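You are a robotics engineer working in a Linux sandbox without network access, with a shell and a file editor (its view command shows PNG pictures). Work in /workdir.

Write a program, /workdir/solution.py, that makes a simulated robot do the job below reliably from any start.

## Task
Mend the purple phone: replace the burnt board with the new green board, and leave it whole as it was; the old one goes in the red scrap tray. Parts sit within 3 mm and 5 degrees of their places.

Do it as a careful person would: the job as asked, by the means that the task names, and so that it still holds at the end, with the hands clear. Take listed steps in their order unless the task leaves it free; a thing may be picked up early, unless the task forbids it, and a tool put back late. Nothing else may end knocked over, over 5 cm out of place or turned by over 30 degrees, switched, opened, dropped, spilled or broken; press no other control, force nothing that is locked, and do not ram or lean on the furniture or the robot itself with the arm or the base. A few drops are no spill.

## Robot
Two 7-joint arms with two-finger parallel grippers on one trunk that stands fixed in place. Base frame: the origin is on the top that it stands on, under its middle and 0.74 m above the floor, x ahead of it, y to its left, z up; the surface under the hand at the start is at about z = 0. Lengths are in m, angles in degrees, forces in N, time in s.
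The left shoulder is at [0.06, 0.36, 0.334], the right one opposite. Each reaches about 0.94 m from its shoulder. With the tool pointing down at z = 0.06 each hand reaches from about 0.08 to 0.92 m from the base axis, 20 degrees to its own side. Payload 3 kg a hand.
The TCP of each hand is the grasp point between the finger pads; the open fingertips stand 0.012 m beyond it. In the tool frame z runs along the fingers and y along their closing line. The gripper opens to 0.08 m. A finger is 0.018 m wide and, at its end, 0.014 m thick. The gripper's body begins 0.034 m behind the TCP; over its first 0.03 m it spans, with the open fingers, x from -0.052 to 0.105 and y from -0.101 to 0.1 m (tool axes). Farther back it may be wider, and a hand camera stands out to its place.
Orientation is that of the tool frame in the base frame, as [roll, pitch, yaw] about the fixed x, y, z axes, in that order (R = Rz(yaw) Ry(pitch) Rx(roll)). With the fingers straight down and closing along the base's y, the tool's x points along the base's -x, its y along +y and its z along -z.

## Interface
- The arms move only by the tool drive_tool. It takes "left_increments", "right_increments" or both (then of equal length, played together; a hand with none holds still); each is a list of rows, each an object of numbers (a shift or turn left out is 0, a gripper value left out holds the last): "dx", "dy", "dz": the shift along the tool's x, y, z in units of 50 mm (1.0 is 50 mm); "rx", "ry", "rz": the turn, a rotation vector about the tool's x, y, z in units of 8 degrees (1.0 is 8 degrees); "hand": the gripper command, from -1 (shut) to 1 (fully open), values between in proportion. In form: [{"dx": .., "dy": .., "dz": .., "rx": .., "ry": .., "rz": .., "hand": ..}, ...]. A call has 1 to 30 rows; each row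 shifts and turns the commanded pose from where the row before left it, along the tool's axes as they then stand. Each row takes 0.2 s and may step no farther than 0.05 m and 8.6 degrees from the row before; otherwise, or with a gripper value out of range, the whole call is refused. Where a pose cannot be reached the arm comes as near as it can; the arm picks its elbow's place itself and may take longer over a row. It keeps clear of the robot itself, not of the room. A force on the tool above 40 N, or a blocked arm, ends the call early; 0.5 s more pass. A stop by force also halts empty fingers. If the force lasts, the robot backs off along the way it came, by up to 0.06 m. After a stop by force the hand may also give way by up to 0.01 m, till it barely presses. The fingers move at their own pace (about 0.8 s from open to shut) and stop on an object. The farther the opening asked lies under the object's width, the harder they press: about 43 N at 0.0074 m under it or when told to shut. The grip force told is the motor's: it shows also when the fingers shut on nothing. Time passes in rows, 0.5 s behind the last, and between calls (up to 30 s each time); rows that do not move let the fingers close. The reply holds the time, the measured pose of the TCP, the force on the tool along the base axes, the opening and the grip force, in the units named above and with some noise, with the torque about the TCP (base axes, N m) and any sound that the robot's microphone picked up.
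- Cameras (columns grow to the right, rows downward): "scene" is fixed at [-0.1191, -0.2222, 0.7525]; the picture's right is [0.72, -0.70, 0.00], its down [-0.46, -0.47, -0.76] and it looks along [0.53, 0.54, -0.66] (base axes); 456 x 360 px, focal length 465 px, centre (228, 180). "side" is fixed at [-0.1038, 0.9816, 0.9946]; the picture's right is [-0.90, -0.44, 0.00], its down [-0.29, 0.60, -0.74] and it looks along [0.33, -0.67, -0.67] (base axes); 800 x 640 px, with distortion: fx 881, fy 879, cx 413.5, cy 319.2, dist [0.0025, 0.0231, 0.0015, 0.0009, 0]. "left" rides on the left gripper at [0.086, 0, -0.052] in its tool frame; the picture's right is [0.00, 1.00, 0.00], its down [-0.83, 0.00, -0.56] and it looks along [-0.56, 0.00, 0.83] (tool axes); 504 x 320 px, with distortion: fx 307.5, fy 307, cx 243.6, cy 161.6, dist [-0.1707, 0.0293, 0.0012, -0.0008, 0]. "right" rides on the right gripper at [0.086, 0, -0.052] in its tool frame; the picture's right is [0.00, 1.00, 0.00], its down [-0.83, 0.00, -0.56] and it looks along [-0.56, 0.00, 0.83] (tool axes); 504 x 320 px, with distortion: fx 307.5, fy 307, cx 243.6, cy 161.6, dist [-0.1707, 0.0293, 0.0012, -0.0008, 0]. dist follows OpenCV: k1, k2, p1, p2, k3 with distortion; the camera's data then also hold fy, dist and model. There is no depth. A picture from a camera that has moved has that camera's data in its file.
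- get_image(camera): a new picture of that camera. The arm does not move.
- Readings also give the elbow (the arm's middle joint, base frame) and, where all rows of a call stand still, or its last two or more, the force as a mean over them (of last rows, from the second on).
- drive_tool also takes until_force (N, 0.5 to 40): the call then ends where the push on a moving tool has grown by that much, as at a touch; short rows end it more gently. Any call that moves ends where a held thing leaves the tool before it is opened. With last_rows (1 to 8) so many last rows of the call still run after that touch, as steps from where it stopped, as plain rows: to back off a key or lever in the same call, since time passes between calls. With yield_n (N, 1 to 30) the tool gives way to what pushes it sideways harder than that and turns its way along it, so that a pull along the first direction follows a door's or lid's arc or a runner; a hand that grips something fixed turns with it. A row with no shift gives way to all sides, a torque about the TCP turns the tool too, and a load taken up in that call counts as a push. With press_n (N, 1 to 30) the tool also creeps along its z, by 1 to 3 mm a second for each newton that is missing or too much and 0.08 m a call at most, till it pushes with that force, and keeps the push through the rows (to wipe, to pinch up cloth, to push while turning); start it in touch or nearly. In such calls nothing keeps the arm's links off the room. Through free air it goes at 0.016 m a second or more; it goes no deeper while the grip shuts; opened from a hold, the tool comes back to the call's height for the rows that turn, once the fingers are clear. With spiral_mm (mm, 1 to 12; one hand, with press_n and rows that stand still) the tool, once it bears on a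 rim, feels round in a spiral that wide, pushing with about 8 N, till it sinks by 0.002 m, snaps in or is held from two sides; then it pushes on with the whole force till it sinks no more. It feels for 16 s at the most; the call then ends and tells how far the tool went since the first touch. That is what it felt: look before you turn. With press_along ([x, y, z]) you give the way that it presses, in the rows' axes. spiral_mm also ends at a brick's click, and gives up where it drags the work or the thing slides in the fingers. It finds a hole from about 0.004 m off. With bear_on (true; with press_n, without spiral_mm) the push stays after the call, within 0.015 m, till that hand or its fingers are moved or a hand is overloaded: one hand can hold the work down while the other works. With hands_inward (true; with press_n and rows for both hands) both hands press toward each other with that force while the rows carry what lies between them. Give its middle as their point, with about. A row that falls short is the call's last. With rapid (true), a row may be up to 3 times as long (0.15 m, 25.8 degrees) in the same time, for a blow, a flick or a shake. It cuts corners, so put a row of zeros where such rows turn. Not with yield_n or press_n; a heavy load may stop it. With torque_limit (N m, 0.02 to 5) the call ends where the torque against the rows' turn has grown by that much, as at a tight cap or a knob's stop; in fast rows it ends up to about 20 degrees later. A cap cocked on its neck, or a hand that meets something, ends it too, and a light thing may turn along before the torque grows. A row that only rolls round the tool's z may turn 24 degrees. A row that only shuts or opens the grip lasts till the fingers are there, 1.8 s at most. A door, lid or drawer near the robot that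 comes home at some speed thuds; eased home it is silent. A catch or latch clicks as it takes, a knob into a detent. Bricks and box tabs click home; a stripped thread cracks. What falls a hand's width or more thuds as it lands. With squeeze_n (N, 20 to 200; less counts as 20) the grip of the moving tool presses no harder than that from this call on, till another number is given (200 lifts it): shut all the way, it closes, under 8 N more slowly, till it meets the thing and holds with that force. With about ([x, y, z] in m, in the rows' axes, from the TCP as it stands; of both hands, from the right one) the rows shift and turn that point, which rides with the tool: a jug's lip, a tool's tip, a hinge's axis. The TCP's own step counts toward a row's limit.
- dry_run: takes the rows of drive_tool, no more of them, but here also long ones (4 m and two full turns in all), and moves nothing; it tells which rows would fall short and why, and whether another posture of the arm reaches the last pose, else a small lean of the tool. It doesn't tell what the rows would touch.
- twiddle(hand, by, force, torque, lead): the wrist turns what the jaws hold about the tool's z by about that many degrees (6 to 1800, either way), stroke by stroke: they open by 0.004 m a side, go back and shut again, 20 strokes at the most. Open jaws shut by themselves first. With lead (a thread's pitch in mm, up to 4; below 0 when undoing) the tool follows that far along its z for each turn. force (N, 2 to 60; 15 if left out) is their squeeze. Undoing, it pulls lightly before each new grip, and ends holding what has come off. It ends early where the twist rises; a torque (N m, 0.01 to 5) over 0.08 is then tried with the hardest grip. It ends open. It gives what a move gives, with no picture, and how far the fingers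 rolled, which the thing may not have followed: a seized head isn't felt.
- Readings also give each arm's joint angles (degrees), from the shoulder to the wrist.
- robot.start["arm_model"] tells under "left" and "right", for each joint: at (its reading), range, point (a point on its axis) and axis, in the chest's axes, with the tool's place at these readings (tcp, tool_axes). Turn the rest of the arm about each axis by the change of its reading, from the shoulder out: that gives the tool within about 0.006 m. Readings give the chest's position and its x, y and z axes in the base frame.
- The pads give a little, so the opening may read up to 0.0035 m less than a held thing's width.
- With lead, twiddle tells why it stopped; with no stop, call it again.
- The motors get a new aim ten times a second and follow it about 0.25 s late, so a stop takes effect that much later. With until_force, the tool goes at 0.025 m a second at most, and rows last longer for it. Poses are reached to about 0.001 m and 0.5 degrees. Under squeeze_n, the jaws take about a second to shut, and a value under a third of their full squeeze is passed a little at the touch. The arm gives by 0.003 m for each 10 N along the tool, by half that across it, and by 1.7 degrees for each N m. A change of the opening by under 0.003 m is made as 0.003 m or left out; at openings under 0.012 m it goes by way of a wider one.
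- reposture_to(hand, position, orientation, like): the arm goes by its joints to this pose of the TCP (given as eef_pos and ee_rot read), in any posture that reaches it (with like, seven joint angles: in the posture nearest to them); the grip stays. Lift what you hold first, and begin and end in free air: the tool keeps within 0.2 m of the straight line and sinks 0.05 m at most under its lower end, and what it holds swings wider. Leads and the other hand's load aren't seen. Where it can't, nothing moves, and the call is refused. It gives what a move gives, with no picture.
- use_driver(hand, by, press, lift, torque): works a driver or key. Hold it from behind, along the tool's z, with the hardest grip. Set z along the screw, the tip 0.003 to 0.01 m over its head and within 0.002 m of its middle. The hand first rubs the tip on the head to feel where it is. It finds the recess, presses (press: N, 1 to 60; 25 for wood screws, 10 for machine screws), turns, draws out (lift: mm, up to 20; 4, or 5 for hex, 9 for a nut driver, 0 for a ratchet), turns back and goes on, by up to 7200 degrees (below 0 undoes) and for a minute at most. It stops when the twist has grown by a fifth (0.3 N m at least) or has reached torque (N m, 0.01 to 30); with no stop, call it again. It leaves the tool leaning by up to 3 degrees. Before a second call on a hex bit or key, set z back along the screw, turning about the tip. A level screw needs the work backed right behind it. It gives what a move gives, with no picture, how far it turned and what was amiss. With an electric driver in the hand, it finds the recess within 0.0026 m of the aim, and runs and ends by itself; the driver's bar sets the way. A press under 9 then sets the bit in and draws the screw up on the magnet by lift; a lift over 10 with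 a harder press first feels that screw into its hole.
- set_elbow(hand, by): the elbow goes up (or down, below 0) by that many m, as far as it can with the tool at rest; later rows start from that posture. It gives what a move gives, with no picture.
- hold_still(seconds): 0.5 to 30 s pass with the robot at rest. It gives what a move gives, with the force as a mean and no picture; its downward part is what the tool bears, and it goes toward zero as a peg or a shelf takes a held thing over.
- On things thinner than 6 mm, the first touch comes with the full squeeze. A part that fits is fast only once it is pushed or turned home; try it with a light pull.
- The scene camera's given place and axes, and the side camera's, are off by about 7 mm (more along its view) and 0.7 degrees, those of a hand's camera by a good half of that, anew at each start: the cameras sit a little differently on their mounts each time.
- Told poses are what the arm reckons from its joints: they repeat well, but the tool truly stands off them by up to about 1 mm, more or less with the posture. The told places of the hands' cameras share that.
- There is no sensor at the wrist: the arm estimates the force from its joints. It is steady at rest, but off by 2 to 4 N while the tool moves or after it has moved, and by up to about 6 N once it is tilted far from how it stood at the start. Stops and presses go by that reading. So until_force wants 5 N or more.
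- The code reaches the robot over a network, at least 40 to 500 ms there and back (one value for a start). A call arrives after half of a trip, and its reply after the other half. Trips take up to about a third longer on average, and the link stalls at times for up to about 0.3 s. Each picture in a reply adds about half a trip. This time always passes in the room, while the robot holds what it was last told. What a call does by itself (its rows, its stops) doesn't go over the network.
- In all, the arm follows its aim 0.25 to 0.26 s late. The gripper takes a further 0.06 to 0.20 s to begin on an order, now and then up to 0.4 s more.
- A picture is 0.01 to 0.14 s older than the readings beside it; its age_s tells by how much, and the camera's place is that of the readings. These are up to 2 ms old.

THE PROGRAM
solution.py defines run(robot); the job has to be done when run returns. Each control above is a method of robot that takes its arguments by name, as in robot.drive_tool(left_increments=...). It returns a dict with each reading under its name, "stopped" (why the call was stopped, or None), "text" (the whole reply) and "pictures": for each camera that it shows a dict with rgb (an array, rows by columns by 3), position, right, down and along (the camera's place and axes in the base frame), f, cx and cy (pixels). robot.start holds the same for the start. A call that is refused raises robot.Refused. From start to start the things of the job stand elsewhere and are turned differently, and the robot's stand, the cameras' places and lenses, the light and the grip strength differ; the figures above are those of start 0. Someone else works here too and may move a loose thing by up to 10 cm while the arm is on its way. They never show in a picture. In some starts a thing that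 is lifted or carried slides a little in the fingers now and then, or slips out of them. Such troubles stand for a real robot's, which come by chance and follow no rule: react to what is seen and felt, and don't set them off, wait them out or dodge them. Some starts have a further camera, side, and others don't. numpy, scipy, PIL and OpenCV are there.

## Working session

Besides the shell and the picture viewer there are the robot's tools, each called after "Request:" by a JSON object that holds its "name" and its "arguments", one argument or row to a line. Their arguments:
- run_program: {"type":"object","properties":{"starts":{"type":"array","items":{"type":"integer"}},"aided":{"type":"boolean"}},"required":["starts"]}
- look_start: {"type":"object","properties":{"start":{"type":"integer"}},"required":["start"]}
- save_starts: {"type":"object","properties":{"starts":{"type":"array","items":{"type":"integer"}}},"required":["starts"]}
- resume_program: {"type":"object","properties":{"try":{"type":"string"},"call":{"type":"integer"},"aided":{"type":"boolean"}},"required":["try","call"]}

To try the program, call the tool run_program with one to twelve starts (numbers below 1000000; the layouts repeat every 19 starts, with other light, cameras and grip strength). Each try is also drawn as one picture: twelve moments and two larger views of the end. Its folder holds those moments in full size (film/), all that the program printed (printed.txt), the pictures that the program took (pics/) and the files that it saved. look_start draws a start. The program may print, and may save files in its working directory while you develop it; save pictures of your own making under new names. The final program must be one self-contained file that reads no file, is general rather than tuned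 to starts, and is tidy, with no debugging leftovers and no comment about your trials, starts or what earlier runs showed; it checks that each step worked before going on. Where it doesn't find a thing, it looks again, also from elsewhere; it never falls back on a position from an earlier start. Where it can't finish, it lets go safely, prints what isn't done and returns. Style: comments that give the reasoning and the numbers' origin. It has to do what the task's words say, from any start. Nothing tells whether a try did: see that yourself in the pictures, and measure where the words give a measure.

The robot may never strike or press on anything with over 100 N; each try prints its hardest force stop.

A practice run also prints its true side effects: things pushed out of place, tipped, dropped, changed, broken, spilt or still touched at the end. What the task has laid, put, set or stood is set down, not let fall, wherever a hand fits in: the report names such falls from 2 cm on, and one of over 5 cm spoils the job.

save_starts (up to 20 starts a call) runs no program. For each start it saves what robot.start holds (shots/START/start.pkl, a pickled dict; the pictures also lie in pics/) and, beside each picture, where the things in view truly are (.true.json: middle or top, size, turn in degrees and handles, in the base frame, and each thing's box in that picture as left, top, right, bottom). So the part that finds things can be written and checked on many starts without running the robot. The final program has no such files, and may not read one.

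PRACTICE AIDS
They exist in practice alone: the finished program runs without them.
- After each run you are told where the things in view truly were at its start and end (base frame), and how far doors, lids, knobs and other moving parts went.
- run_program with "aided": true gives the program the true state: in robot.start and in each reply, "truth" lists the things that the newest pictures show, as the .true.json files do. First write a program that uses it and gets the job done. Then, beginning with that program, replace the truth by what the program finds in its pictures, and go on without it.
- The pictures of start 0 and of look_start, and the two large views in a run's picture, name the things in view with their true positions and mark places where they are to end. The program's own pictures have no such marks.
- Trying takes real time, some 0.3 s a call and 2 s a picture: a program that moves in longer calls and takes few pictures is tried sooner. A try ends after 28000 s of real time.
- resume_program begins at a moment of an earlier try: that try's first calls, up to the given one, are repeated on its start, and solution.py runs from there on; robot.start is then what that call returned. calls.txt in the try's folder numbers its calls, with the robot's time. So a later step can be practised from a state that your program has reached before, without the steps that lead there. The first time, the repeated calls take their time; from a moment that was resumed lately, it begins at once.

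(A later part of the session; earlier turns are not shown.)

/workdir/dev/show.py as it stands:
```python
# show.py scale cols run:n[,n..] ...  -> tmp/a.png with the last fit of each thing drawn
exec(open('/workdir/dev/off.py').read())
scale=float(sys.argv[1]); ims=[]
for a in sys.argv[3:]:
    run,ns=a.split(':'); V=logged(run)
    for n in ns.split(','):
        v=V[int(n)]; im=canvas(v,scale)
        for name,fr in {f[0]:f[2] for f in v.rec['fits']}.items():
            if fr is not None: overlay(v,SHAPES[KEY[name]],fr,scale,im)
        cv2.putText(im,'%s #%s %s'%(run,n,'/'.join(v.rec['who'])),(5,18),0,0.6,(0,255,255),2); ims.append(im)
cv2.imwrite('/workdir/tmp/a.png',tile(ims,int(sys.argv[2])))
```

Request:
{"name": "run_program", "arguments": {
  "starts": [130,131,132,133],
  "aided": true
}}

```text
start 130: the program ran to its end; ended at 385 s after 333 calls; force stops 0; side effects: none; picture: runs/025_start130/film.png
truly, at the start (base frame, m): new green board middle [0.166, 0.218, 0.016], turned -89.0 degrees; purple back cover middle [0.275, 0.1, 0.035], turned -90.0 degrees; scrap top [0.33, 0.255, 0.004], turned -90.0 degrees; leaflet middle [0.568, 0.176, 0.133], turned -91.0 degrees; red scrap tray middle [0.33, 0.255, 0.01], turned -90.0 degrees; port board rest middle [0.164, 0.218, 0.007], turned -89.0 degrees
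truly, at the end (base frame, m): 
50 s: back cover: dropped [([10, -64, 22], 15.0, 26)]
104 s: back cover: the fingers did not get round it
182 s: aerial: dropped [([-45, -11, 37], -6.0, 10)]
240 s: battery: dropped [([-9, -85, 3], 2.0, 0)]
292 s: speaker: dropped []
378 s: Stopped: the speaker was not found. Not done: take off the speaker; put the burnt board in

start 131: the program ran to its end; ended at 380 s after 370 calls; force stops 0; side effects: none; picture: runs/025_start131/film.png
truly, at the start (base frame, m): new green board middle [0.292, 0.204, 0.016], turned -79.0 degrees; purple back cover middle [0.325, 0.05, 0.035], turned -90.0 degrees; scrap top [0.38, 0.205, 0.004], turned -90.0 degrees; leaflet middle [0.552, 0.034, 0.133], turned -93.0 degrees; red scrap tray middle [0.38, 0.205, 0.01], turned -90.0 degrees; port board rest middle [0.29, 0.203, 0.007], turned -79.0 degrees; clamped phone middle [0.329, 0.05, 0.019], turned -90.0 degrees
truly, at the end (base frame, m): new green board middle [0.292, 0.204, 0.016], turned -79.0 degrees; silver battery pack middle [0.319, 0.05, 0.035], turned -90.0 degrees; black aerial cover middle [0.276, 0.05, 0.035], turned -90.0 degrees; purple back cover middle [0.337, -0.022, 0.016], turned -90.0 degrees; scrap top [0.38, 0.205, 0.004], turned -90.0 degrees; clamped phone middle [0.329, 0.05, 0.019], turned -90.0 degrees; leaflet middle [0.552, 0.034, 0.133], turned -93.0 degrees; port board rest middle [0.29, 0.203, 0.007], turned -79.0 degrees; red scrap tray middle [0.38, 0.205, 0.01], turned -90.0 degrees; green battery cell middle [0.324, -0.355, 0.013], turned -90.0 degrees; green battery cell middle [0.362, -0.355, 0.013], turned -90.0 degrees; green battery cell middle [0.286, -0.355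, 0.013], turned -90.0 degrees; white cell rest middle [0.305, -0.355, 0.003], turned -90.0 degrees; green battery cell middle [0.248, -0.355, 0.013], turned -90.0 degrees
51 s: back cover: dropped [([11, -72, 15], 0.0, 22)]
102 s: back cover: the fingers did not get round it
157 s: back cover: the fingers did not get round it
212 s: back cover: the fingers did not get round it
266 s: back cover: the fingers did not get round it
320 s: back cover: the fingers did not get round it
375 s: back cover: the fingers did not get round it
376 s: Stopped: the back cover could not be handled. Not done: take off the back cover; take off

start 132: the program ran to its end; ended at 672 s after 420 calls; force stops 0; side effects: none; picture: runs/025_start132/film.png
truly, at the start (base frame, m): new green board middle [0.283, 0.231, 0.016], turned -112.0 degrees; purple back cover middle [0.325, 0.05, 0.035], turned -90.0 degrees; scrap top [0.38, 0.205, 0.004], turned -90.0 degrees; leaflet middle [0.586, 0.052, 0.133], turned -93.0 degrees; red scrap tray middle [0.38, 0.205, 0.01], turned -90.0 degrees; port board rest middle [0.281, 0.232, 0.007], turned -112.0 degrees; clamped phone middle [0.329, 0.05, 0.019], turned -90.0 degrees
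truly, at the end (base frame, m): new green board middle [0.283, 0.231, 0.016], turned -112.0 degrees; white speaker bar middle [0.281, 0.049, 0.035], turned -90.0 degrees; silver battery pack middle [0.319, 0.049, 0.035], turned -90.0 degrees; black aerial cover middle [0.313, -0.015, 0.011], turned -91.0 degrees; purple back cover middle [0.385, -0.163, 0.005], turned -90.0 degrees; burnt board middle [0.281, 0.049, 0.034], turned -90.0 degrees; scrap top [0.38, 0.205, 0.004], turned -90.0 degrees; clamped phone middle [0.329, 0.049, 0.019], turned -90.0 degrees; leaflet middle [0.586, 0.052, 0.133], turned -93.0 degrees; red scrap tray middle [0.38, 0.205, 0.01], turned -90.0 degrees; port board rest middle [0.281, 0.232, 0.007], turned -112.0 degrees; green battery cell middle [0.324, -0.355, 0.013], turned -90.0 degrees; green battery cell middle [0.362, -0.355, 0.013], turned -90.0 degrees; green battery cell middle [0.286, -0.355, 0.013], turned -90.0 degrees; white cell rest middle [0.305, -0.355, 0.003], turned -90.0 degrees; green battery cell middle [0.248, -0.355, 0.013], turned -90.0 degrees
63 s: back cover: dropped [([21, -80, 14], -1.0, 18)]
129 s: aerial: dropped [([-11, -64, 11], -1.0, 17)]
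223 s: aerial: the fingers did not get round it
313 s: aerial: the fingers did not get round it
402 s: aerial: the fingers did not get round it
491 s: aerial: the fingers did not get round it
578 s: aerial: the fingers did not get round it
665 s: aerial: the fingers did not get round it
668 s: Stopped: the aerial could not be handled. Not done: take off the aerial; take off the batt

start 133: the program ran to its end; ended at 586 s after 574 calls; force stops 0; side effects: none; picture: runs/025_start133/film.png
truly, at the start (base frame, m): new green board middle [0.239, 0.234, 0.016], turned -79.0 degrees; purple back cover middle [0.325, 0.1, 0.035], turned -90.0 degrees; scrap top [0.38, 0.255, 0.004], turned -90.0 degrees; leaflet middle [0.582, 0.171, 0.133], turned -93.0 degrees; red scrap tray middle [0.38, 0.255, 0.01], turned -90.0 degrees; clamped phone middle [0.329, 0.1, 0.019], turned -90.0 degrees
truly, at the end (base frame, m): new green board middle [0.239, 0.234, 0.016], turned -79.0 degrees; white speaker bar middle [0.287, 0.088, 0.035], turned -96.0 degrees; silver battery pack middle [0.261, -0.115, 0.003], turned -70.0 degrees; black aerial cover middle [0.391, -0.032, 0.004], turned -70.0 degrees; purple back cover middle [0.386, -0.115, 0.005], turned -90.0 degrees; burnt board middle [0.28, 0.099, 0.034], turned -90.0 degrees; scrap top [0.38, 0.255, 0.004], turned -90.0 degrees; clamped phone middle [0.328, 0.099, 0.019], turned -90.0 degrees; leaflet middle [0.582, 0.171, 0.133], turned -93.0 degrees; red scrap tray middle [0.38, 0.255, 0.01], turned -90.0 degrees; port board rest middle [0.237, 0.234, 0.007], turned -79.0 degrees; green battery cell middle [0.362, -0.305, 0.013], turned -90.0 degrees; white cell rest middle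 [0.305, -0.305, 0.003], turned -90.0 degrees
50 s: back cover: dropped [([17, -68, 17], 0.0, 25)]
130 s: aerial: dropped [([-21, -61, 12], 21.0, 18)]
164 s: aerial: the fingers did not get round it
211 s: battery: dropped [([-20, -71, 14], 8.0, 25)]
269 s: speaker: dropped [([-37, -11, 35], -6.0, 170)]
324 s: speaker: the fingers did not get round it
374 s: speaker: the fingers did not get round it
435 s: speaker: the fingers did not get round it
489 s: speaker: the fingers did not get round it
537 s: speaker: the fingers did not get round it
581 s: speaker: the fingers did not get round it
583 s: Stopped: the speaker could not be handled. Not done: take off the speaker; put the burnt b
```

```bash
cd /workdir && cat > dev/l2.sh <<'EOF'
#!/bin/sh
# l2.sh run from to [width]: log between two times, without failed search fits
awk -v a=$2 -v b=$3 '{t=$1+0; if (t>0) T=t} T>=a && T<=b' /workdir/runs/$1/log.txt | grep -vE "search [a-z ]* -0\.|see phone (1.00|0.9)" | sed 's/stopped in row [0-9]* (right hand): //; s/the force on the tool changed by as much as was asked; the/touch/; s/take\/approach\/measure//; s/take\/approach//; s/ d \[[^]]*\]//; s/  */ /g' | uniq | cut -c1-${4:-165}
EOF
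chmod +x dev/l2.sh; dev/l2.sh 025_start131 50 80; echo; dev/l2.sh 025_start132 129 165; echo; dev/l2.sh 025_start130 50 75
```

```text
 50.9 DROP back cover [([11, -72, 15], 0.0, 22)]
back cover: dropped [([11, -72, 15], 0.0, 22)]; trying again
 55.4 #11 see phone 0.69 [326.0 50.5 0.5 yaw -0.0 tilt 0.0] T ([0.329, 0.05, 0.019], 0.0, 0)
 55.4 #11 search phone 0.84 [325.8 52.1 -3.7 yaw 0.8 tilt 2.5] T ([0.329, 0.05, 0.019], 0.0, 0)
 55.4 TAKE back cover
 55.4 grasp [ 0. 0. 22.6] turn 0 rel tilt 0 tool [351.0 -39.8 23.1 yaw 0.0 tilt 0.0] room 0 bite 0.0
 59.3 #12 see back cover -0.08 [350.1 -41.2 0.5 yaw -2.5 tilt 0.0] d T ([0.337, -0.022, 0.016], 0.0, 22)
 59.3 #12 search back cover 0.98 [338.6 -19.5 11.5 yaw 0.1 tilt 22.2] T ([0.337, -0.022, 0.016], 0.0, 22)
 59.3 grasp [ 0. 1.4 17. ] turn 0 rel tilt 0 tool [338.5 -24.6 27.8 yaw 0.1 tilt 22.2] room 0.015 bite 5.6
 64.1 #13 see back cover 1.00 [338.8 -19.7 11.2 yaw 0.1 tilt 22.2] T ([0.337, -0.022, 0.016], 0.0, 22)
 64.1 grasp [ 0. 1.5 17.3] turn -0 rel tilt 0 tool [338.7 -24.8 27.8 yaw 0.1 tilt 22.2] room 0.015 bite 5.3
 70.4 stop: touch [338.5 -24.7 30.9 yaw -0.1 tilt 21.9] F [2.3 1.5 3.5] gap 0.0729
 70.4 #14 see back cover 1.00 [338.8 -19.3 11.4 yaw 0.0 tilt 22.2] T ([0.337, -0.022, 0.016], 0.0, 22)
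 72.2 grasp [ 0. 1.4 17.1] turn -0 rel tilt 0 tool [338.8 -24.4 27.8 yaw 0.0 tilt 22.2] room 0.015 bite 5.5
 74.2 #15 see back cover 0.99 [338.6 -19.5 11.2 yaw 0.1 tilt 22.2] T ([0.337, -0.022, 0.016], 0.0, 22)
 74.2 grasp [ 0. 1.5 17.3] turn 0 rel tilt 0 tool [338.5 -24.7 27.8 yaw 0.1 tilt 22.2] room 0.015 bite 5.3

 129.2 DROP aerial [([-11, -64, 11], -1.0, 17)]
aerial: dropped [([-11, -64, 11], -1.0, 17)]; trying again
 134.9 TAKE aerial
 134.9 grasp [ 0. -5. 14.] turn 90 rel tilt 0 tool [339.3 -24.8 13.9 yaw 90.0 tilt 0.0] room 0.015 bite 5.9
 142.2 #22 see aerial -0.21 [332.9 -23.4 -0.1 yaw 1.7 tilt 0.0] d T ([0.313, -0.015, 0.011], -1.0, 17)
 142.2 HUNT aerial
 156.2 #24 /sight/hunt search aerial 0.78 [315.2 -14.7 -0.2 yaw -9.6 tilt 0.0] T ([0.313, -0.015, 0.011], -1.0, 17)
 156.2 grasp [ -0. -18. 14.] turn 90 rel tilt 0 tool [312.2 -32.5 13.8 yaw 80.4 tilt 0.0] room 0.015 bite 5.9
 165.0 #25 see aerial -0.50 [313.2 -14.0 -0.2 yaw -5.0 tilt 0.0] d T ([0.313, -0.015, 0.011], -1.0, 17)
 165.0 HUNT aerial

 54.2 #11 see phone 0.77 [275.1 99.3 -0.3 yaw 0.0 tilt 0.0] T ([0.279, 0.1, 0.019], 0.0, 0)
 54.2 TAKE back cover
 54.2 grasp [ 0. 0. 22.6] turn -0 rel tilt 0 tool [300.9 50.6 22.3 yaw -0.0 tilt 0.0] room 0 bite 0.0
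 57.9 #12 see back cover -0.34 [308.2 48.3 -0.2 yaw -0.1 tilt 0.0] d T ([0.287, 0.03, 0.017], 9.0, 19)
 57.9 HUNT back cover
 68.5 #15 /sight/hunt search back cover 0.86 [286.3 29.6 12.9 yaw 7.6 tilt 3.6] T ([0.287, 0.03, 0.017], 9.0, 19)
 68.5 grasp [ 0.8 0.2 22.6] turn -8 rel tilt 4 tool [285.7 29.4 35.5 yaw -0.0 tilt 0.0] room 0 bite 0.0
 73.2 #16 see back cover -0.61 [289.2 30.3 8.7 yaw 10.2 tilt 16.7] d T ([0.287, 0.03, 0.017], 9.0, 19)
 73.2 HUNT back cover
```

```bash
cd /workdir && python dev/show.py 1 3 025_start132:22,24,25 025_start130:12,15,16 025_start133:$(grep -m1 -A30 "DROP speaker" runs/025_start133/log.txt | grep -o "#[0-9]*" | tr -d '#' | uniq | head -3 | paste -sd,); dev/l2.sh 025_start130 290 300 | head; dev/l2.sh 025_start133 269 300 | head -14
```

```text
 291.8 DROP speaker []
speaker: dropped []; trying again
 296.3 TAKE speaker
 272.5 TAKE speaker
 272.5 grasp [ 0. 0. 17.7] turn 0 rel tilt 0 tool [270.0 60.8 17.5 yaw -0.0 tilt 0.0] room 0 bite 0.0
 276.0 #53 see speaker -0.06 [265.5 58.3 -0.2 yaw 0.7 tilt 0.0] d T ([0.287, 0.088, 0.035], -6.0, 170)
 276.0 HUNT speaker
 291.6 #57 /sight/hunt search speaker 0.91 [461.5 112.3 33.8 yaw -1.3 tilt 38.2] T ([0.287, 0.088, 0.035], -6.0, 170)
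 291.6 grasp [-7.6 0.7 15. ] turn -1 rel tilt 38 tool [464.8 112.0 50.3 yaw 0.0 tilt 0.0] room 0 bite 0.8
 297.9 #58 see speaker -0.20 [463.1 112.4 32.6 yaw 0.5 tilt 38.2] d T ([0.287, 0.088, 0.035], -6.0, 170)
 297.9 HUNT speaker
```

View /workdir/tmp/a.png

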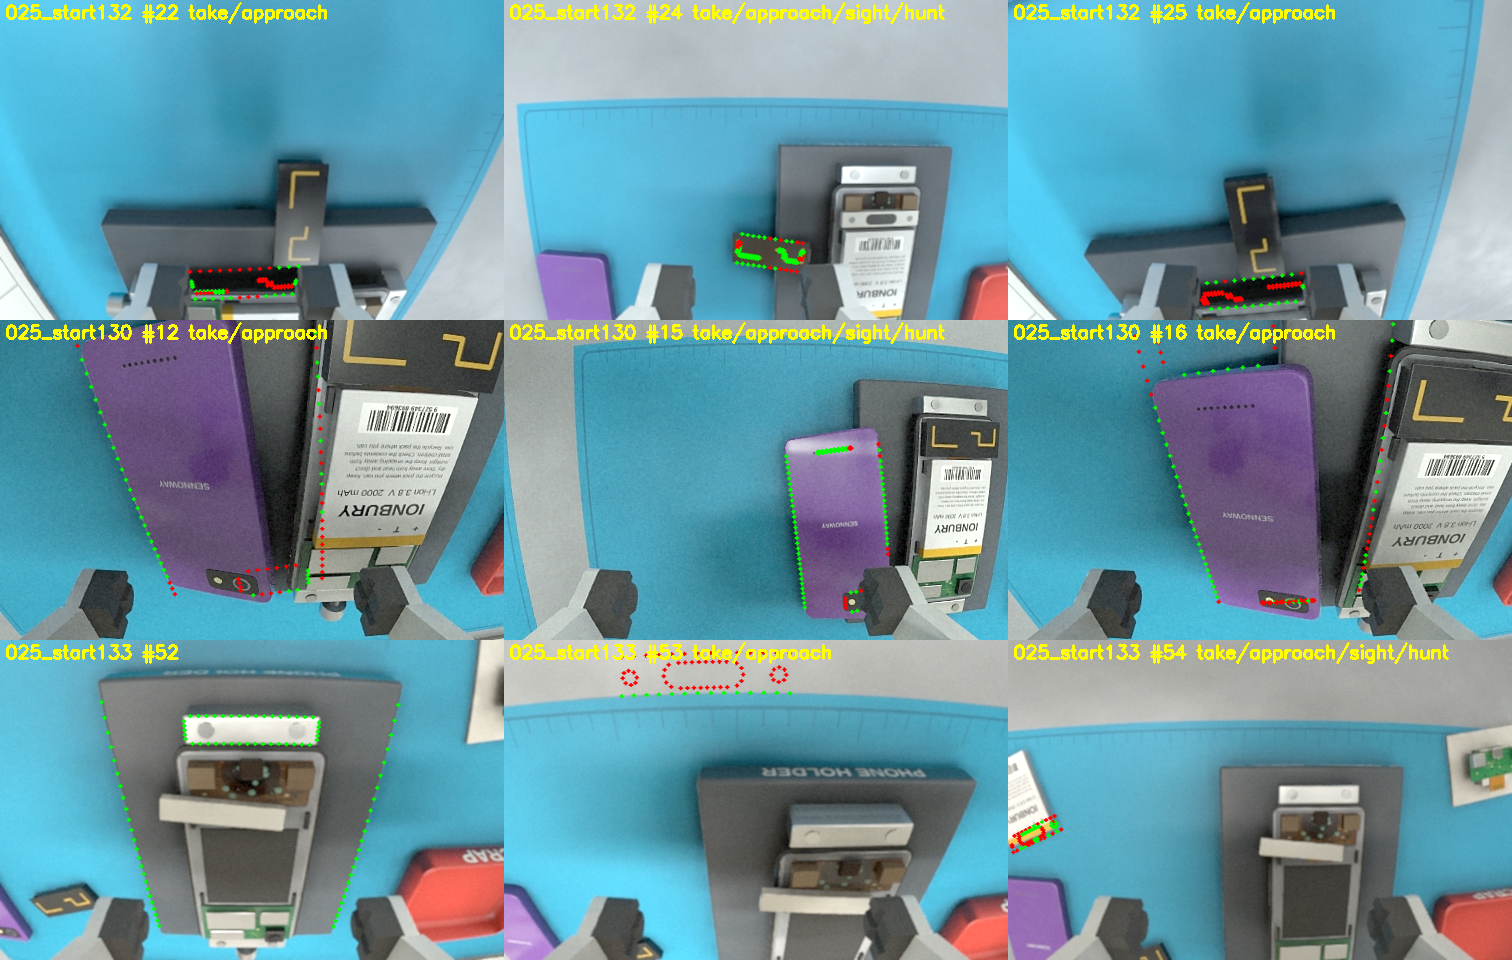

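```bash
cd /workdir; ls; ls src dev; wc -l src/*; cat src/p1_frames.py src/p2_shapes.py
```

```text
__pycache__
dev
pics
runs
shots
solution.py
src
start0
tmp
dev:
base.py
build.sh
data.py
dbg.py
drop.py
e1.py
e10.py
e11.py
e12.py
e13.py
e14.py
e15.py
e16.py
e2.py
e3.py
e4.py
e5.py
e6.py
e7.py
e8.py
e9.py
l2.sh
lg.sh
lib.py
mont.py
mounts.py
off.py
see.py
show.py
sub.py
t1.py
t2.py
t3.py
tune.py
vis.py
zoom.py

src:
p1_frames.py
p2_shapes.py
p3_vision.py
p4_hand.py
p5_job.py
   84 src/p1_frames.py
  197 src/p2_shapes.py
  268 src/p3_vision.py
  150 src/p4_hand.py
  557 src/p5_job.py
 1256 total
"""Mend the purple phone: swap its burnt port board for the new green one.

The right hand takes off the cover, the aerial, the battery and the speaker and lays them on the
mat, puts the burnt board in the scrap tray, and then snaps in the new board and the four parts in
reverse order. Everything is found with the right hand's camera, by fitting the things' edges.

Frames are 4 x 4 matrices in m. Drawings of things are in mm. Angles are in degrees.
"""
import itertools
import re
from functools import partial

import cv2
import numpy as np
from numpy.linalg import inv, norm
from scipy.spatial.transform import Rotation

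MM = 0.001


class Trouble(Exception):
    """A step did not work. It may be tried again after a new look."""


class Stuck(Exception):
    """The job cannot be finished."""


# ---------------------------------------------------------------------------------------- frames

def pose(shift=(0, 0, 0), spin=(0, 0, 0)):
    frame = np.eye(4)
    frame[:3, :3] = Rotation.from_rotvec(spin, degrees=True).as_matrix()
    frame[:3, 3] = shift
    return frame


def level(x, y, z=0.0, yaw=0.0):
    return pose((x, y, z), (0, 0, yaw))


def up(height):
    return level(0, 0, height)


def down(x, y, z, yaw=0.0, lean=0.0):
    """The tool pointing down. A lean above 0 turns its camera toward straight down."""
    return level(x, y, z, yaw) @ pose(spin=(0, 180 + lean, 0))


def nudge(change):
    """A frame from three shifts in mm and three turns in degrees."""
    return pose(np.asarray(change[:3]) * MM, change[3:])


def at_height(frame, z):
    return up(z - frame[2, 3]) @ frame


def apply(frame, points):
    return points @ frame[:3, :3].T + frame[:3, 3]


def spin_of(frame):
    return Rotation.from_matrix(frame[:3, :3]).as_rotvec(degrees=True)


def yaw_of(frame):
    """Taken from the y axis, which a thing shares with the tool that holds it."""
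    return np.degrees(np.arctan2(-frame[0, 1], frame[1, 1]))


def tilt_of(frame):
    return np.degrees(np.arccos(min(abs(frame[2, 2]), 1.0)))


def wrap(angle):
    return (angle + 180) % 360 - 180


def close_to(a, b, distance, angle):
    return norm(a[:3, 3] - b[:3, 3]) < distance and norm(spin_of(inv(a) @ b)) < angle


# -------------------------------------------------------------------------------------- drawings

# Typical colours in the hand camera. Only differences between them are used, so the light's
# brightness and cast hardly matter.
COLOURS = dict(blue=(25, 110, 150), black=(20, 20, 20), dark=(50, 50, 55), grey=(100, 100, 105),
               silver=(160, 160, 160), white=(190, 190, 190), purple=(80, 40, 120),
               gold=(150, 110, 35), green=(30, 105, 50), brown=(70, 45, 25), red=(150, 30, 25))


class Shape:
    """A thing drawn from above: coloured patches to find it by, and edge points to measure it by.

    Edges run anticlockwise round their inside. Each point has a tangent, the step in colour from
    inside to outside (none for an outline, which may stand before anything), and a drop: where a
    side wall faces the camera, the outline is the wall's foot, that much lower.
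    """

    def __init__(self, top=0.0, slack=1, fair=0.6, turn=180):
        self.top = top * MM  # the height at which the patches are sought
        self.slack = slack  # the pixels by which an edge may miss and still agree
        self.fair = fair  # the share of edges that must agree where the thing is expected
        self.turn = turn  # how far it is sought turned either way: 90 if both ends look alike
        self.patches = []
        self.edges = np.zeros((0, 10))
        self.blocks = []  # what the fingers must keep off; a part is gripped by its first block

    def block(self, x0, x1, y0, y1, top):
        self.blocks.append(np.multiply((x0, x1, y0, y1, top), MM))

    def patch(self, x0, x1, y0, y1, colour):
        self.patches.append((x0 * MM, x1 * MM, y0 * MM, y1 * MM, COLOURS[colour]))

    def point(self, place, tangent, colours, drop=0.0):
        step = np.zeros(3)
        if colours:
            inside, outside = colours.split()
            step = np.subtract(COLOURS[outside], COLOURS[inside])
            step = step / norm(step)
        self.edges = np.vstack([self.edges, np.r_[np.multiply(place, MM), tangent, step, drop * MM]])

    def line(self, a, b, count, colours=None, drop=0.0):
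        run = np.subtract(b, a)
        for share in (np.arange(count) + 0.5) / count:
            self.point(a + share * run, run / norm(run), colours, drop)

    def box(self, x0, x1, y0, y1, z, sides, colours=None, drop=0.0, corner=1.0):
        """sides gives the number of points on the near, left, far and right side."""
        ends = (((x0, y1 - corner), (x0, y0 + corner)), ((x1 - corner, y1), (x0 + corner, y1)),
                ((x1, y0 + corner), (x1, y1 - corner)), ((x0 + corner, y0), (x1 - corner, y0)))
        for (a, b), count in zip(ends, sides):
            self.line((*a, z), (*b, z), count, colours, drop)

    def arc(self, x, y, radius, z, angles, colours):
        for a in np.radians(angles):
            self.point((x + radius * np.cos(a), y + radius * np.sin(a), z),
                       (-np.sin(a), np.cos(a), 0), colours)

    def bounds(self):
        """x0, x1, y0, y1 of the whole thing, in m."""
        sides = np.array([patch[:4] for patch in self.patches])
        return sides[:, 0].min(), sides[:, 1].max(), sides[:, 2].min(), sides[:, 3].max()


# All dimensions below were measured in close pictures of the calibrated hand camera. A drawing's
# x runs along the phone toward its lens, its y to the left and its z up from the thing's underside.

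def draw_fingers(gap):
    """In the tool frame: the pads' tips, and the seams between the pads and their white backs."""
    shape, half = Shape(), gap / 2 / MM
    shape.line((9, half + 7.5, 9.5), (9, half + 2, 9.5), 5, "black silver")
    shape.line((9, -half - 2, 9.5), (9, -half - 7.5, 9.5), 5, "black silver")
    shape.line((9, half + 9.15, -2), (9, half + 9.15, 8), 8, "black white")
    shape.line((9, -half - 9.15, 8), (9, -half - 9.15, -2), 8, "black white")
    return shape


def draw_holder():
    """The holder's base and near jaw, which stay in view while the hand works on the phone.

    The base's near edge is left out: its glossy wall mirrors the mat.
    """
    shape = Shape(top=14, slack=1.5, turn=90)  # the jaw's edges are rounded
    shape.patch(-85, 85, -60, 60, "dark")
    shape.patch(-75, -63, -24, 24, "silver")
    shape.patch(63, 75, -24, 24, "silver")
    shape.box(-85, 85, -59.7, 59.7, 13.85, (0, 24, 0, 24), "dark blue", drop=13, corner=6)
    shape.box(-74.2, -63.8, -23.65, 23.65, 29.55, (16, 5, 16, 5), "silver dark")
    shape.block(-85, 85, -60, 60, 14)
    shape.block(-75, 93, -24, 24, 30)  # the jaws and their screw
    shape.block(-63, 63, -28, 28, 31)  # the open phone
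    shape.block(26, 63, -26, 26, 38)  # its main board and lens
    return shape


def draw_rest():
    """The block on which the new board is laid out, in that board's frame lowered to the mat."""
    shape = Shape()
    shape.block(-21, 31, -32, 32, 13)
    return shape


def draw_tray():
    shape = Shape(top=16, slack=2, fair=0.5, turn=90)  # rounded, and partly behind a held board
    shape.patch(-42.5, 42.5, -55, 55, "red")
    shape.box(-42.3, 42.3, -54.8, 54.8, 19.3, (16, 12, 16, 12), "red blue", drop=16, corner=12)
    shape.block(-43, 43, -55, 55, 4)
    for side in (1, -1):
        shape.block(41 * side - 2, 41 * side + 2, -55, 55, 20)
        shape.block(-43, 43, 53 * side - 2, 53 * side + 2, 20)
    return shape


def draw_cover():
    """Its ends are left out, as they mirror their surroundings: lens and grille stand in for them."""
    shape = Shape(top=10.2, fair=0.75)  # its long sides alone would agree by 0.62
    shape.block(-63, 63, -29, 29, 10.2)
    shape.patch(-63, 63, -29, 29, "purple")
    shape.patch(42, 56, -2.5, 23.5, "black")
    shape.box(-63, 63, -29, 29, 9.15, (0, 30, 0, 30), drop=7.7, corner=9)
    shape.box(41.8, 56.05, -2.45, 23.4, 10.25, (6, 4, 6, 4), "black purple", corner=2.5)
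    for hole in range(-4, 5):
        shape.arc(-52.1, 2.53 * hole, 0.58, 10.25, (0, 90, 180, 270), "black purple")
    return shape


def draw_phone():
    """The whole phone in its holder, where the cover's underside lies 30 mm up."""
    shape, cover = draw_holder(), draw_cover()
    cover.edges[:, 2] += 30 * MM
    shape.top, shape.slack, shape.turn = 30 * MM, 1, 180
    shape.patches += cover.patches
    shape.edges = np.vstack([shape.edges, cover.edges])
    return shape


def draw_aerial():
    shape = Shape(top=7.5)
    shape.block(-11, 11, -26.5, 26.5, 7.5)
    shape.patch(-11, 11, -26.5, 26.5, "black")
    shape.box(-10.5, 11, -26.3, 26.3, 7.5, (12, 0, 12, 0), drop=1, corner=3)
    for x, y0, y1, count in ((3.6, 11, 22, 6), (-3.15, 4.3, 10, 4), (4.8, -22, -5.6, 9)):
        shape.patch(x - 0.8, x + 0.8, y0, y1, "gold")
        shape.box(x - 0.8, x + 0.8, y0, y1, 7.5, (count, 0, count, 0), "gold dark")
    for y, x0, x1, count in ((22.2, -6.5, 3.4, 6), (10.45, -2.6, 3.6, 3), (-22.1, -6.5, 4.6, 6)):
        shape.patch(x0, x1, y - 0.8, y + 0.8, "gold")
        shape.box(x0, x1, y - 0.8, y + 0.8, 7.5, (0, count, 0, count), "gold dark")
    return shape


def draw_battery():
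    shape = Shape(top=6.2)
    shape.block(-30.3, 30.8, -22, 22, 6.2)
    shape.patch(-30.3, 25.4, -22, 22, "silver")
    shape.patch(25.4, 30.8, -22, 22, "gold")
    shape.patch(-25, -18, -13, 13, "grey")
    shape.box(-30.25, 25.4, -21.9, 21.9, 6.2, (0, 18, 0, 18), "silver dark")
    shape.box(-30.25, 25.4, -21.9, 21.9, 6.2, (14, 0, 0, 0), drop=5.2)
    shape.line((-30.25, 21, 6.2), (-30.25, -21, 6.2), 14, "silver dark")
    shape.line((25.4, 21, 6.2), (25.4, -21, 6.2), 12, "gold silver")
    shape.line((30.85, -21, 6.2), (30.85, 21, 6.2), 8, drop=5.2)
    shape.line((-17.9, -12, 6.2), (-17.9, 12, 6.2), 12, "dark white")  # the bar code's edge
    return shape


def draw_speaker():
    shape = Shape(top=5.3, turn=90)
    shape.block(-4.6, 4.5, -24, 24, 5.3)
    shape.patch(-4.6, 4.5, -24, 24, "silver")
    shape.patch(-3.2, 3, -9, 9, "dark")
    shape.box(-4.65, 4.45, -24, 24, 5.3, (14, 0, 14, 0), drop=4.4)
    shape.box(-3.23, 3.03, -6.6, 6.6, 5.3, (8, 0, 8, 0), "dark silver", corner=0)
    for side in (1, -1):
        shape.arc(-0.1, 6.6 * side, 3.13, 5.3, side * np.arange(30, 151, 30), "dark silver")
        shape.arc(-0.1, 18.4 * side, 1.8, 5.3, np.arange(0, 360, 45), "dark silver")
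    return shape


def draw_board(plate, blocks, port):
    """Both boards have one outline and differ in colour. The origin lies between the blocks."""
    shape = Shape(top=3)
    shape.block(-6, 2.3, -23, 23, 5.7)  # its two blocks as one
    shape.block(-7, 22.8, -23, 23, 1.25)
    shape.patch(-7, 12.3, -23, 23, plate)
    shape.patch(12.3, 22.8, -7, 7, "gold")
    shape.patch(-8.5, -1.3, -4.2, 4.2, port)
    shape.box(12.3, 22.8, -7, 7, 1, (0, 4, 6, 4))  # the flat cable
    shape.line((12.3, 6, 1.2), (12.3, -6, 1.2), 6, "gold " + plate)
    shape.line((18.7, 4.5, 1.1), (18.7, -4.5, 1.1), 5, "white dark")  # its bright pad
    shape.box(-8.5, -1.25, -4.2, 4.2, 4.25, (0, 3, 4, 3), port + " " + plate, drop=1.5)
    for y0, y1, inner in ((13, 23, (0, 0, 5, 5)), (-23, -13, (0, 5, 5, 0))):
        shape.patch(-6, 2.3, y0, y1, blocks)
        shape.box(-5.5, 2.3, y0, y1, 5.7, inner, blocks + " " + plate)
    for y0, y1 in ((7, 23), (-23, -7)):
        shape.box(-7.1, 12.3, y0, y1, 1.25, (5, 0, 5, 0), drop=0.85)
    return shape
```

```bash
cd /workdir; cat src/p3_vision.py
```

```text
# ---------------------------------------------------------------------------------------- vision

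def camera_frame(picture):
    axes = np.column_stack([picture["right"], picture["down"], picture["along"]])
    return pose(picture["position"], Rotation.from_matrix(axes).as_rotvec(degrees=True))


class View:
    """A picture of the hand camera, with the tool's frame and opening at that moment."""

    def __init__(self, picture, tool, gap, mount):
        self.rgb = picture["rgb"].astype(np.float32)
        self.lens, self.tool, self.gap = picture, tool, gap
        self.set_mount(mount)

    def set_mount(self, mount):
        self.camera = self.tool @ mount
        self.into_camera = inv(self.camera)

    def project(self, points):
        lens, ray = self.lens, apply(self.into_camera, points)
        depth = np.maximum(ray[..., 2], 0.001)
        x, y = ray[..., 0] / depth, ray[..., 1] / depth
        k1, k2, p1, p2, k3 = lens.get("dist", np.zeros(5))
        r2 = np.minimum(x * x + y * y, 2.0)  # the lens formula folds back far outside the picture
        gain = 1 + r2 * (k1 + r2 * (k2 + r2 * k3))
        u = x * gain + 2 * p1 * x * y + p2 * (r2 + 2 * x * x)
        v = y * gain + 2 * p2 * x * y + p1 * (r2 + 2 * y * y)
        return np.stack([lens["f"] * u + lens["cx"], lens.get("fy", lens["f"]) * v + lens["cy"]], -1)

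    def shows(self, points, behind_fingers=False):
        """Which points lie in the picture and, unless that is allowed, not behind a finger."""
        pixels = self.project(points)
        seen = ((pixels > 3) & (pixels < np.subtract(self.rgb.shape[1::-1], 4))).all(-1)
        if not behind_fingers:
            into_tool = inv(self.tool)
            eye = apply(into_tool, self.camera[:3, 3])
            ray = apply(into_tool, points) - eye
            for x in (0.009, 0.0, -0.009):  # a finger's front, middle and back
                share = (x - eye[0]) / np.minimum(ray[..., 0], -1e-6)
                y = np.abs(eye[1] + share * ray[..., 1]) - self.gap / 2
                z = eye[2] + share * ray[..., 2]
                thick = np.where(z < -0.004, 0.04, 0.015)  # it widens above its pad
                seen &= ~((share < 1.02) & (z < 0.013) & (y > -0.0008) & (y < thick))
        return seen

    def colours(self, points):
        pixels = self.project(points).astype(np.float32)
        return cv2.remap(self.rgb, pixels[..., 0], pixels[..., 1], cv2.INTER_LINEAR)


class Match:
    """The picture's edges that lie within reach pixels of a shape's points, sought across them."""

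    def __init__(self, view, shape, frame, reach):
        place, tangent, step, drop = np.split(shape.edges, (3, 6, 9), axis=1)
        eye = apply(inv(frame), view.camera[:3, 3])
        wall_shows = ((eye - place) * np.cross(tangent, (0, 0, 1))).sum(1, keepdims=True) > 0
        self.points = place - wall_shows * drop * (0, 0, 1)
        pixels = view.project(apply(frame, self.points))
        along = view.project(apply(frame, self.points + 0.1 * MM * tangent)) - pixels
        along /= norm(along, axis=1, keepdims=True) + 1e-12
        self.across = np.c_[-along[:, 1], along[:, 0]]

        # Colour profiles in half pixels, each a mean over 4 px along the edge against the grain.
        offsets = np.arange(-reach - 1.5, reach + 1.6, 0.5)
        grid = (pixels[:, None, None] + offsets[:, None, None] * self.across[:, None, None]
                + np.arange(-1.5, 2)[:, None] * along[:, None, None])
        grid = grid.reshape(len(place), -1, 2).astype(np.float32)
        profile = cv2.remap(view.rgb, grid[..., 0], grid[..., 1], cv2.INTER_CUBIC,
                            borderMode=cv2.BORDER_REPLICATE).reshape(len(place), -1, 4, 3).mean(2)
        slope = (profile[:, 4:] + profile[:, 3:-1] - profile[:, 1:-3] - profile[:, :-4]) / 2
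        slope = np.where(step.any(1, keepdims=True), (slope * step[:, None]).sum(2),
                         norm(slope, axis=2))

        # The strongest peak, nearer ones preferred, placed finely by a parabola.
        before, peak, after, offsets = slope[:, :-2], slope[:, 1:-1], slope[:, 2:], offsets[3:-3]
        peak = np.where((peak >= before) & (peak > after), peak, 0)
        index = (peak * np.exp(-0.5 * (offsets / (0.8 * reach)) ** 2)).argmax(1)
        before, peak, after = (a[np.arange(len(place)), index] for a in (before, peak, after))
        fine = 0.25 * (before - after) / np.minimum(before - 2 * peak + after, -1e-6)
        miss = offsets[index] + np.clip(fine, -0.25, 0.25)
        self.found = pixels + miss[:, None] * self.across

        # The grain gives steps of up to about 4 grey levels. A shape without patches is the
        # fingers' own, which they cannot hide.
        self.seen = view.shows(apply(frame, self.points), behind_fingers=not shape.patches)
        self.weight = self.seen * np.clip((peak - 4) / 15, 0, 1)
        self.agrees = self.seen & (peak > 7) & (np.abs(miss) < shape.slack)

    def errors(self, view, frame):
        pixels = view.project(apply(frame, self.points))
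        return ((pixels - self.found) * self.across).sum(1) * self.weight


def agreement(sights):
    """The share of the visible edge points that have an edge within a pixel.

    Half of all points are counted at least, so that a thing mostly out of view can't score high.
    """
    matches = [Match(view, shape, frame, 2 * shape.slack) for view, shape, frame in sights]
    seen = np.concatenate([match.seen for match in matches])
    return sum(match.agrees.sum() for match in matches) / max(seen.sum(), len(seen) / 2)


def adjust(sights_for, spread, reaches):
    """Finds the numbers that lay drawings on pictures; returns them and the agreement.

    sights_for(numbers) lists (view, shape, frame), and spread is how far each number may be
    expected to lie from 0. The reach narrows from round to round, and so does the error beyond
    which a point counts less (robust Gauss-Newton).
    """
    spread = np.asarray(spread, float)
    unit = np.eye(len(spread))
    scaled = np.zeros(len(spread))
    for reach in reaches:
        matches = [Match(*sight, reach) for sight in sights_for(scaled * spread)]

        def errors(trial):
            return np.concatenate([match.errors(view, frame) for match, (view, _, frame)
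                                   in zip(matches, sights_for(trial * spread))])

        error = errors(scaled)
        slopes = np.column_stack([(errors(scaled + 0.001 * e) - error) / 0.001 for e in unit])
        for _ in range(5):
            weighted = slopes.T / (1 + (error / (0.2 * reach)) ** 2)
            change = np.linalg.solve(weighted @ slopes + unit, weighted @ error + scaled)
            scaled, error = scaled - change, error - slopes @ change
    return scaled * spread, agreement(sights_for(scaled * spread))


# How far a thing may be from where it is thought to be: shifts in mm, turns in degrees.
LYING = (4, 4, 0.3, 0.05, 0.05, 4)
HELD = (3, 0.5, 1, 0.3, 0.4, 0.7)
ASKEW = (4, 4, 4, 10, 10, 6)


def refine(view, shape, frame, spread, reaches=(7, 5, 3, 2, 2)):
    """The shape's frame as the picture shows it, starting from a near guess, and its agreement."""
    change, score = adjust(lambda change: [(view, shape, frame @ nudge(change))], spread, reaches)
    return frame @ nudge(change), score


def hue_heavy(colours):
    """Colours with most of their brightness taken out, as shadows and glare change it most."""
    return colours - 0.6 * np.mean(colours, -1, keepdims=True)


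def guesses(view, shape, around, radius):
    """Level frames near the frame around where the view, seen from above, looks like the shape."""
    x0, x1, y0, y1 = shape.bounds()
    cell = max(x1 - x0, y1 - y0) / 32
    xs, ys = (np.arange(a - 3 * cell, b + 3.5 * cell, cell) for a, b in ((x0, x1), (y0, y1)))
    templates = []
    for ground in ("blue", "red", "grey"):  # the mat, the tray, or anything without colour
        template = np.full((len(xs), len(ys), 3), COLOURS[ground], np.float32)
        for a0, a1, b0, b1, colour in shape.patches:
            share = np.outer(np.clip(np.minimum(xs - a0, a1 - xs) / cell + 0.5, 0, 1),
                             np.clip(np.minimum(ys - b0, b1 - ys) / cell + 0.5, 0, 1))
            template += share[..., None] * (colour - template)
        if COLOURS[ground] != shape.patches[0][4]:  # red on red would match anything
            templates.append(hue_heavy(cv2.GaussianBlur(template, (0, 0), 0.6)))

    steps = int(radius / cell)
    wide_x, wide_y = (axis[0] + cell * np.arange(-steps, len(axis) + steps) for axis in (xs, ys))
    plane = np.stack(np.broadcast_arrays(wide_x[:, None], wide_y, shape.top), -1)
    found = []
    for yaw in np.arange(-shape.turn, shape.turn, 10):
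        turned = level(*around[:3, 3], yaw_of(around) + yaw)
        points = apply(turned, plane)
        seen, plan = view.shows(points), view.colours(points)
        if not seen.any():
            continue
        plan[~seen] = plan[seen].mean(0)
        plan = hue_heavy(cv2.GaussianBlur(plan, (0, 0), 0.6))
        likeness = np.max([cv2.matchTemplate(plan, t, cv2.TM_CCOEFF_NORMED) for t in templates], 0)
        likeness *= seen[len(xs) // 2:, len(ys) // 2:][:2 * steps + 1, :2 * steps + 1]
        for _ in range(2):  # the best two places, as a neighbour may look more alike
            row, column = np.unravel_index(likeness.argmax(), likeness.shape)
            found.append((likeness[row, column],
                          turned @ level((row - steps) * cell, (column - steps) * cell)))
            likeness[max(row - 8, 0):row + 9, max(column - 8, 0):column + 9] = 0
    best = []
    for _, frame in sorted(found, key=lambda entry: -entry[0]):
        if len(best) < 8 and not any(close_to(frame, other, 8 * cell, 25) for other in best):
            best.append(frame)
    return best


def tint(colours):
    """How far colours are from grey, and which way, whatever their brightness."""
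    brightness = np.mean(colours, -1, keepdims=True)
    return (colours - brightness) / (brightness + 10)


def has_hue(colours, colour):
    """Gloss washes colours out: at worst the green board keeps a fifth of its full tint."""
    full = tint(np.array(colour))
    return tint(colours) @ full > 0.15 * (full @ full)


def colour_fits(view, shape, frame):
    """A coloured thing must show its hue. That also tells the two boards apart."""
    x0, x1, y0, y1, colour = shape.patches[0]
    xs, ys = np.linspace(x0, x1, 12)[1:-1], np.linspace(y0, y1, 12)[1:-1]
    points = apply(frame, np.stack(np.broadcast_arrays(xs[:, None], ys, shape.top), -1))
    seen = view.shows(points)
    return seen.any() and (np.ptp(colour) < 10 or has_hue(view.colours(points)[seen], colour).mean() > 0.35)




SURE = 0.8  # an agreement that no wrong fit reaches


def track(view, shape, frame, spread):
    """As refine, but it also starts from up to 6 mm along x, where few edges give it a hold."""
    best = refine(view, shape, frame, spread)
    for shift in (-3, 3, -6, 6):
        if best[1] < SURE:
            best = max(best, refine(view, shape, frame @ level(shift * MM, 0), spread), key=score_of)
    return best


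def score_of(fit):
    return fit[1]


def mount_from_fingers(views, told):
    """The camera's place on the hand, roughly, from where it sees the fingers.

    It may sit some mm off its told place, most along its view, so the fit has several starts.
    """
    fingers = [draw_fingers(view.gap) for view in views]
    best = told, 0.0
    for across, along in itertools.product((0, -6, 6), (0, -10, 10, -20, 20)):
        start = told @ level(0, across * MM, along * MM)

        def sights(change):
            for view in views:
                view.set_mount(start @ nudge(change))
            return [(view, shape, view.tool) for view, shape in zip(views, fingers)]

        if best[1] < 0.95:
            change, score = adjust(sights, (5, 5, 10, 0.1, 0.1, 0.4), (20, 14, 10, 6, 4, 2))
            best = max(best, (start @ nudge(change), score), key=score_of)
    return best[0]


def mount_from_phone(views, mount, phone, frame):
    """The camera's place on the hand and the phone's frame, finely, and their agreement.

    The fingers fix the camera's place, and the level phone fixes its turn. The phone may shift
    from view to view, as the tool truly stands up to 1 mm off each told pose.
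    """
    fingers = [draw_fingers(view.gap) for view in views]

    def sights(numbers):
        found = []
        for view, shape, shift in zip(views, fingers, numbers[7:].reshape(-1, 3)):
            view.set_mount(mount @ nudge(numbers[:6]))
            found += [(view, shape, view.tool), (view, phone, frame @ level(*shift * MM, numbers[6]))]
        return found

    spread = (3, 3, 3, 0.6, 0.6, 0.6, 2) + (3, 3, 3) * len(views)
    numbers, score = adjust(sights, spread, (10, 7, 5, 3, 2, 2, 2))
    shift = numbers[7:].reshape(-1, 3).mean(0)
    return mount @ nudge(numbers[:6]), frame @ level(*shift * MM, numbers[6]), score
```

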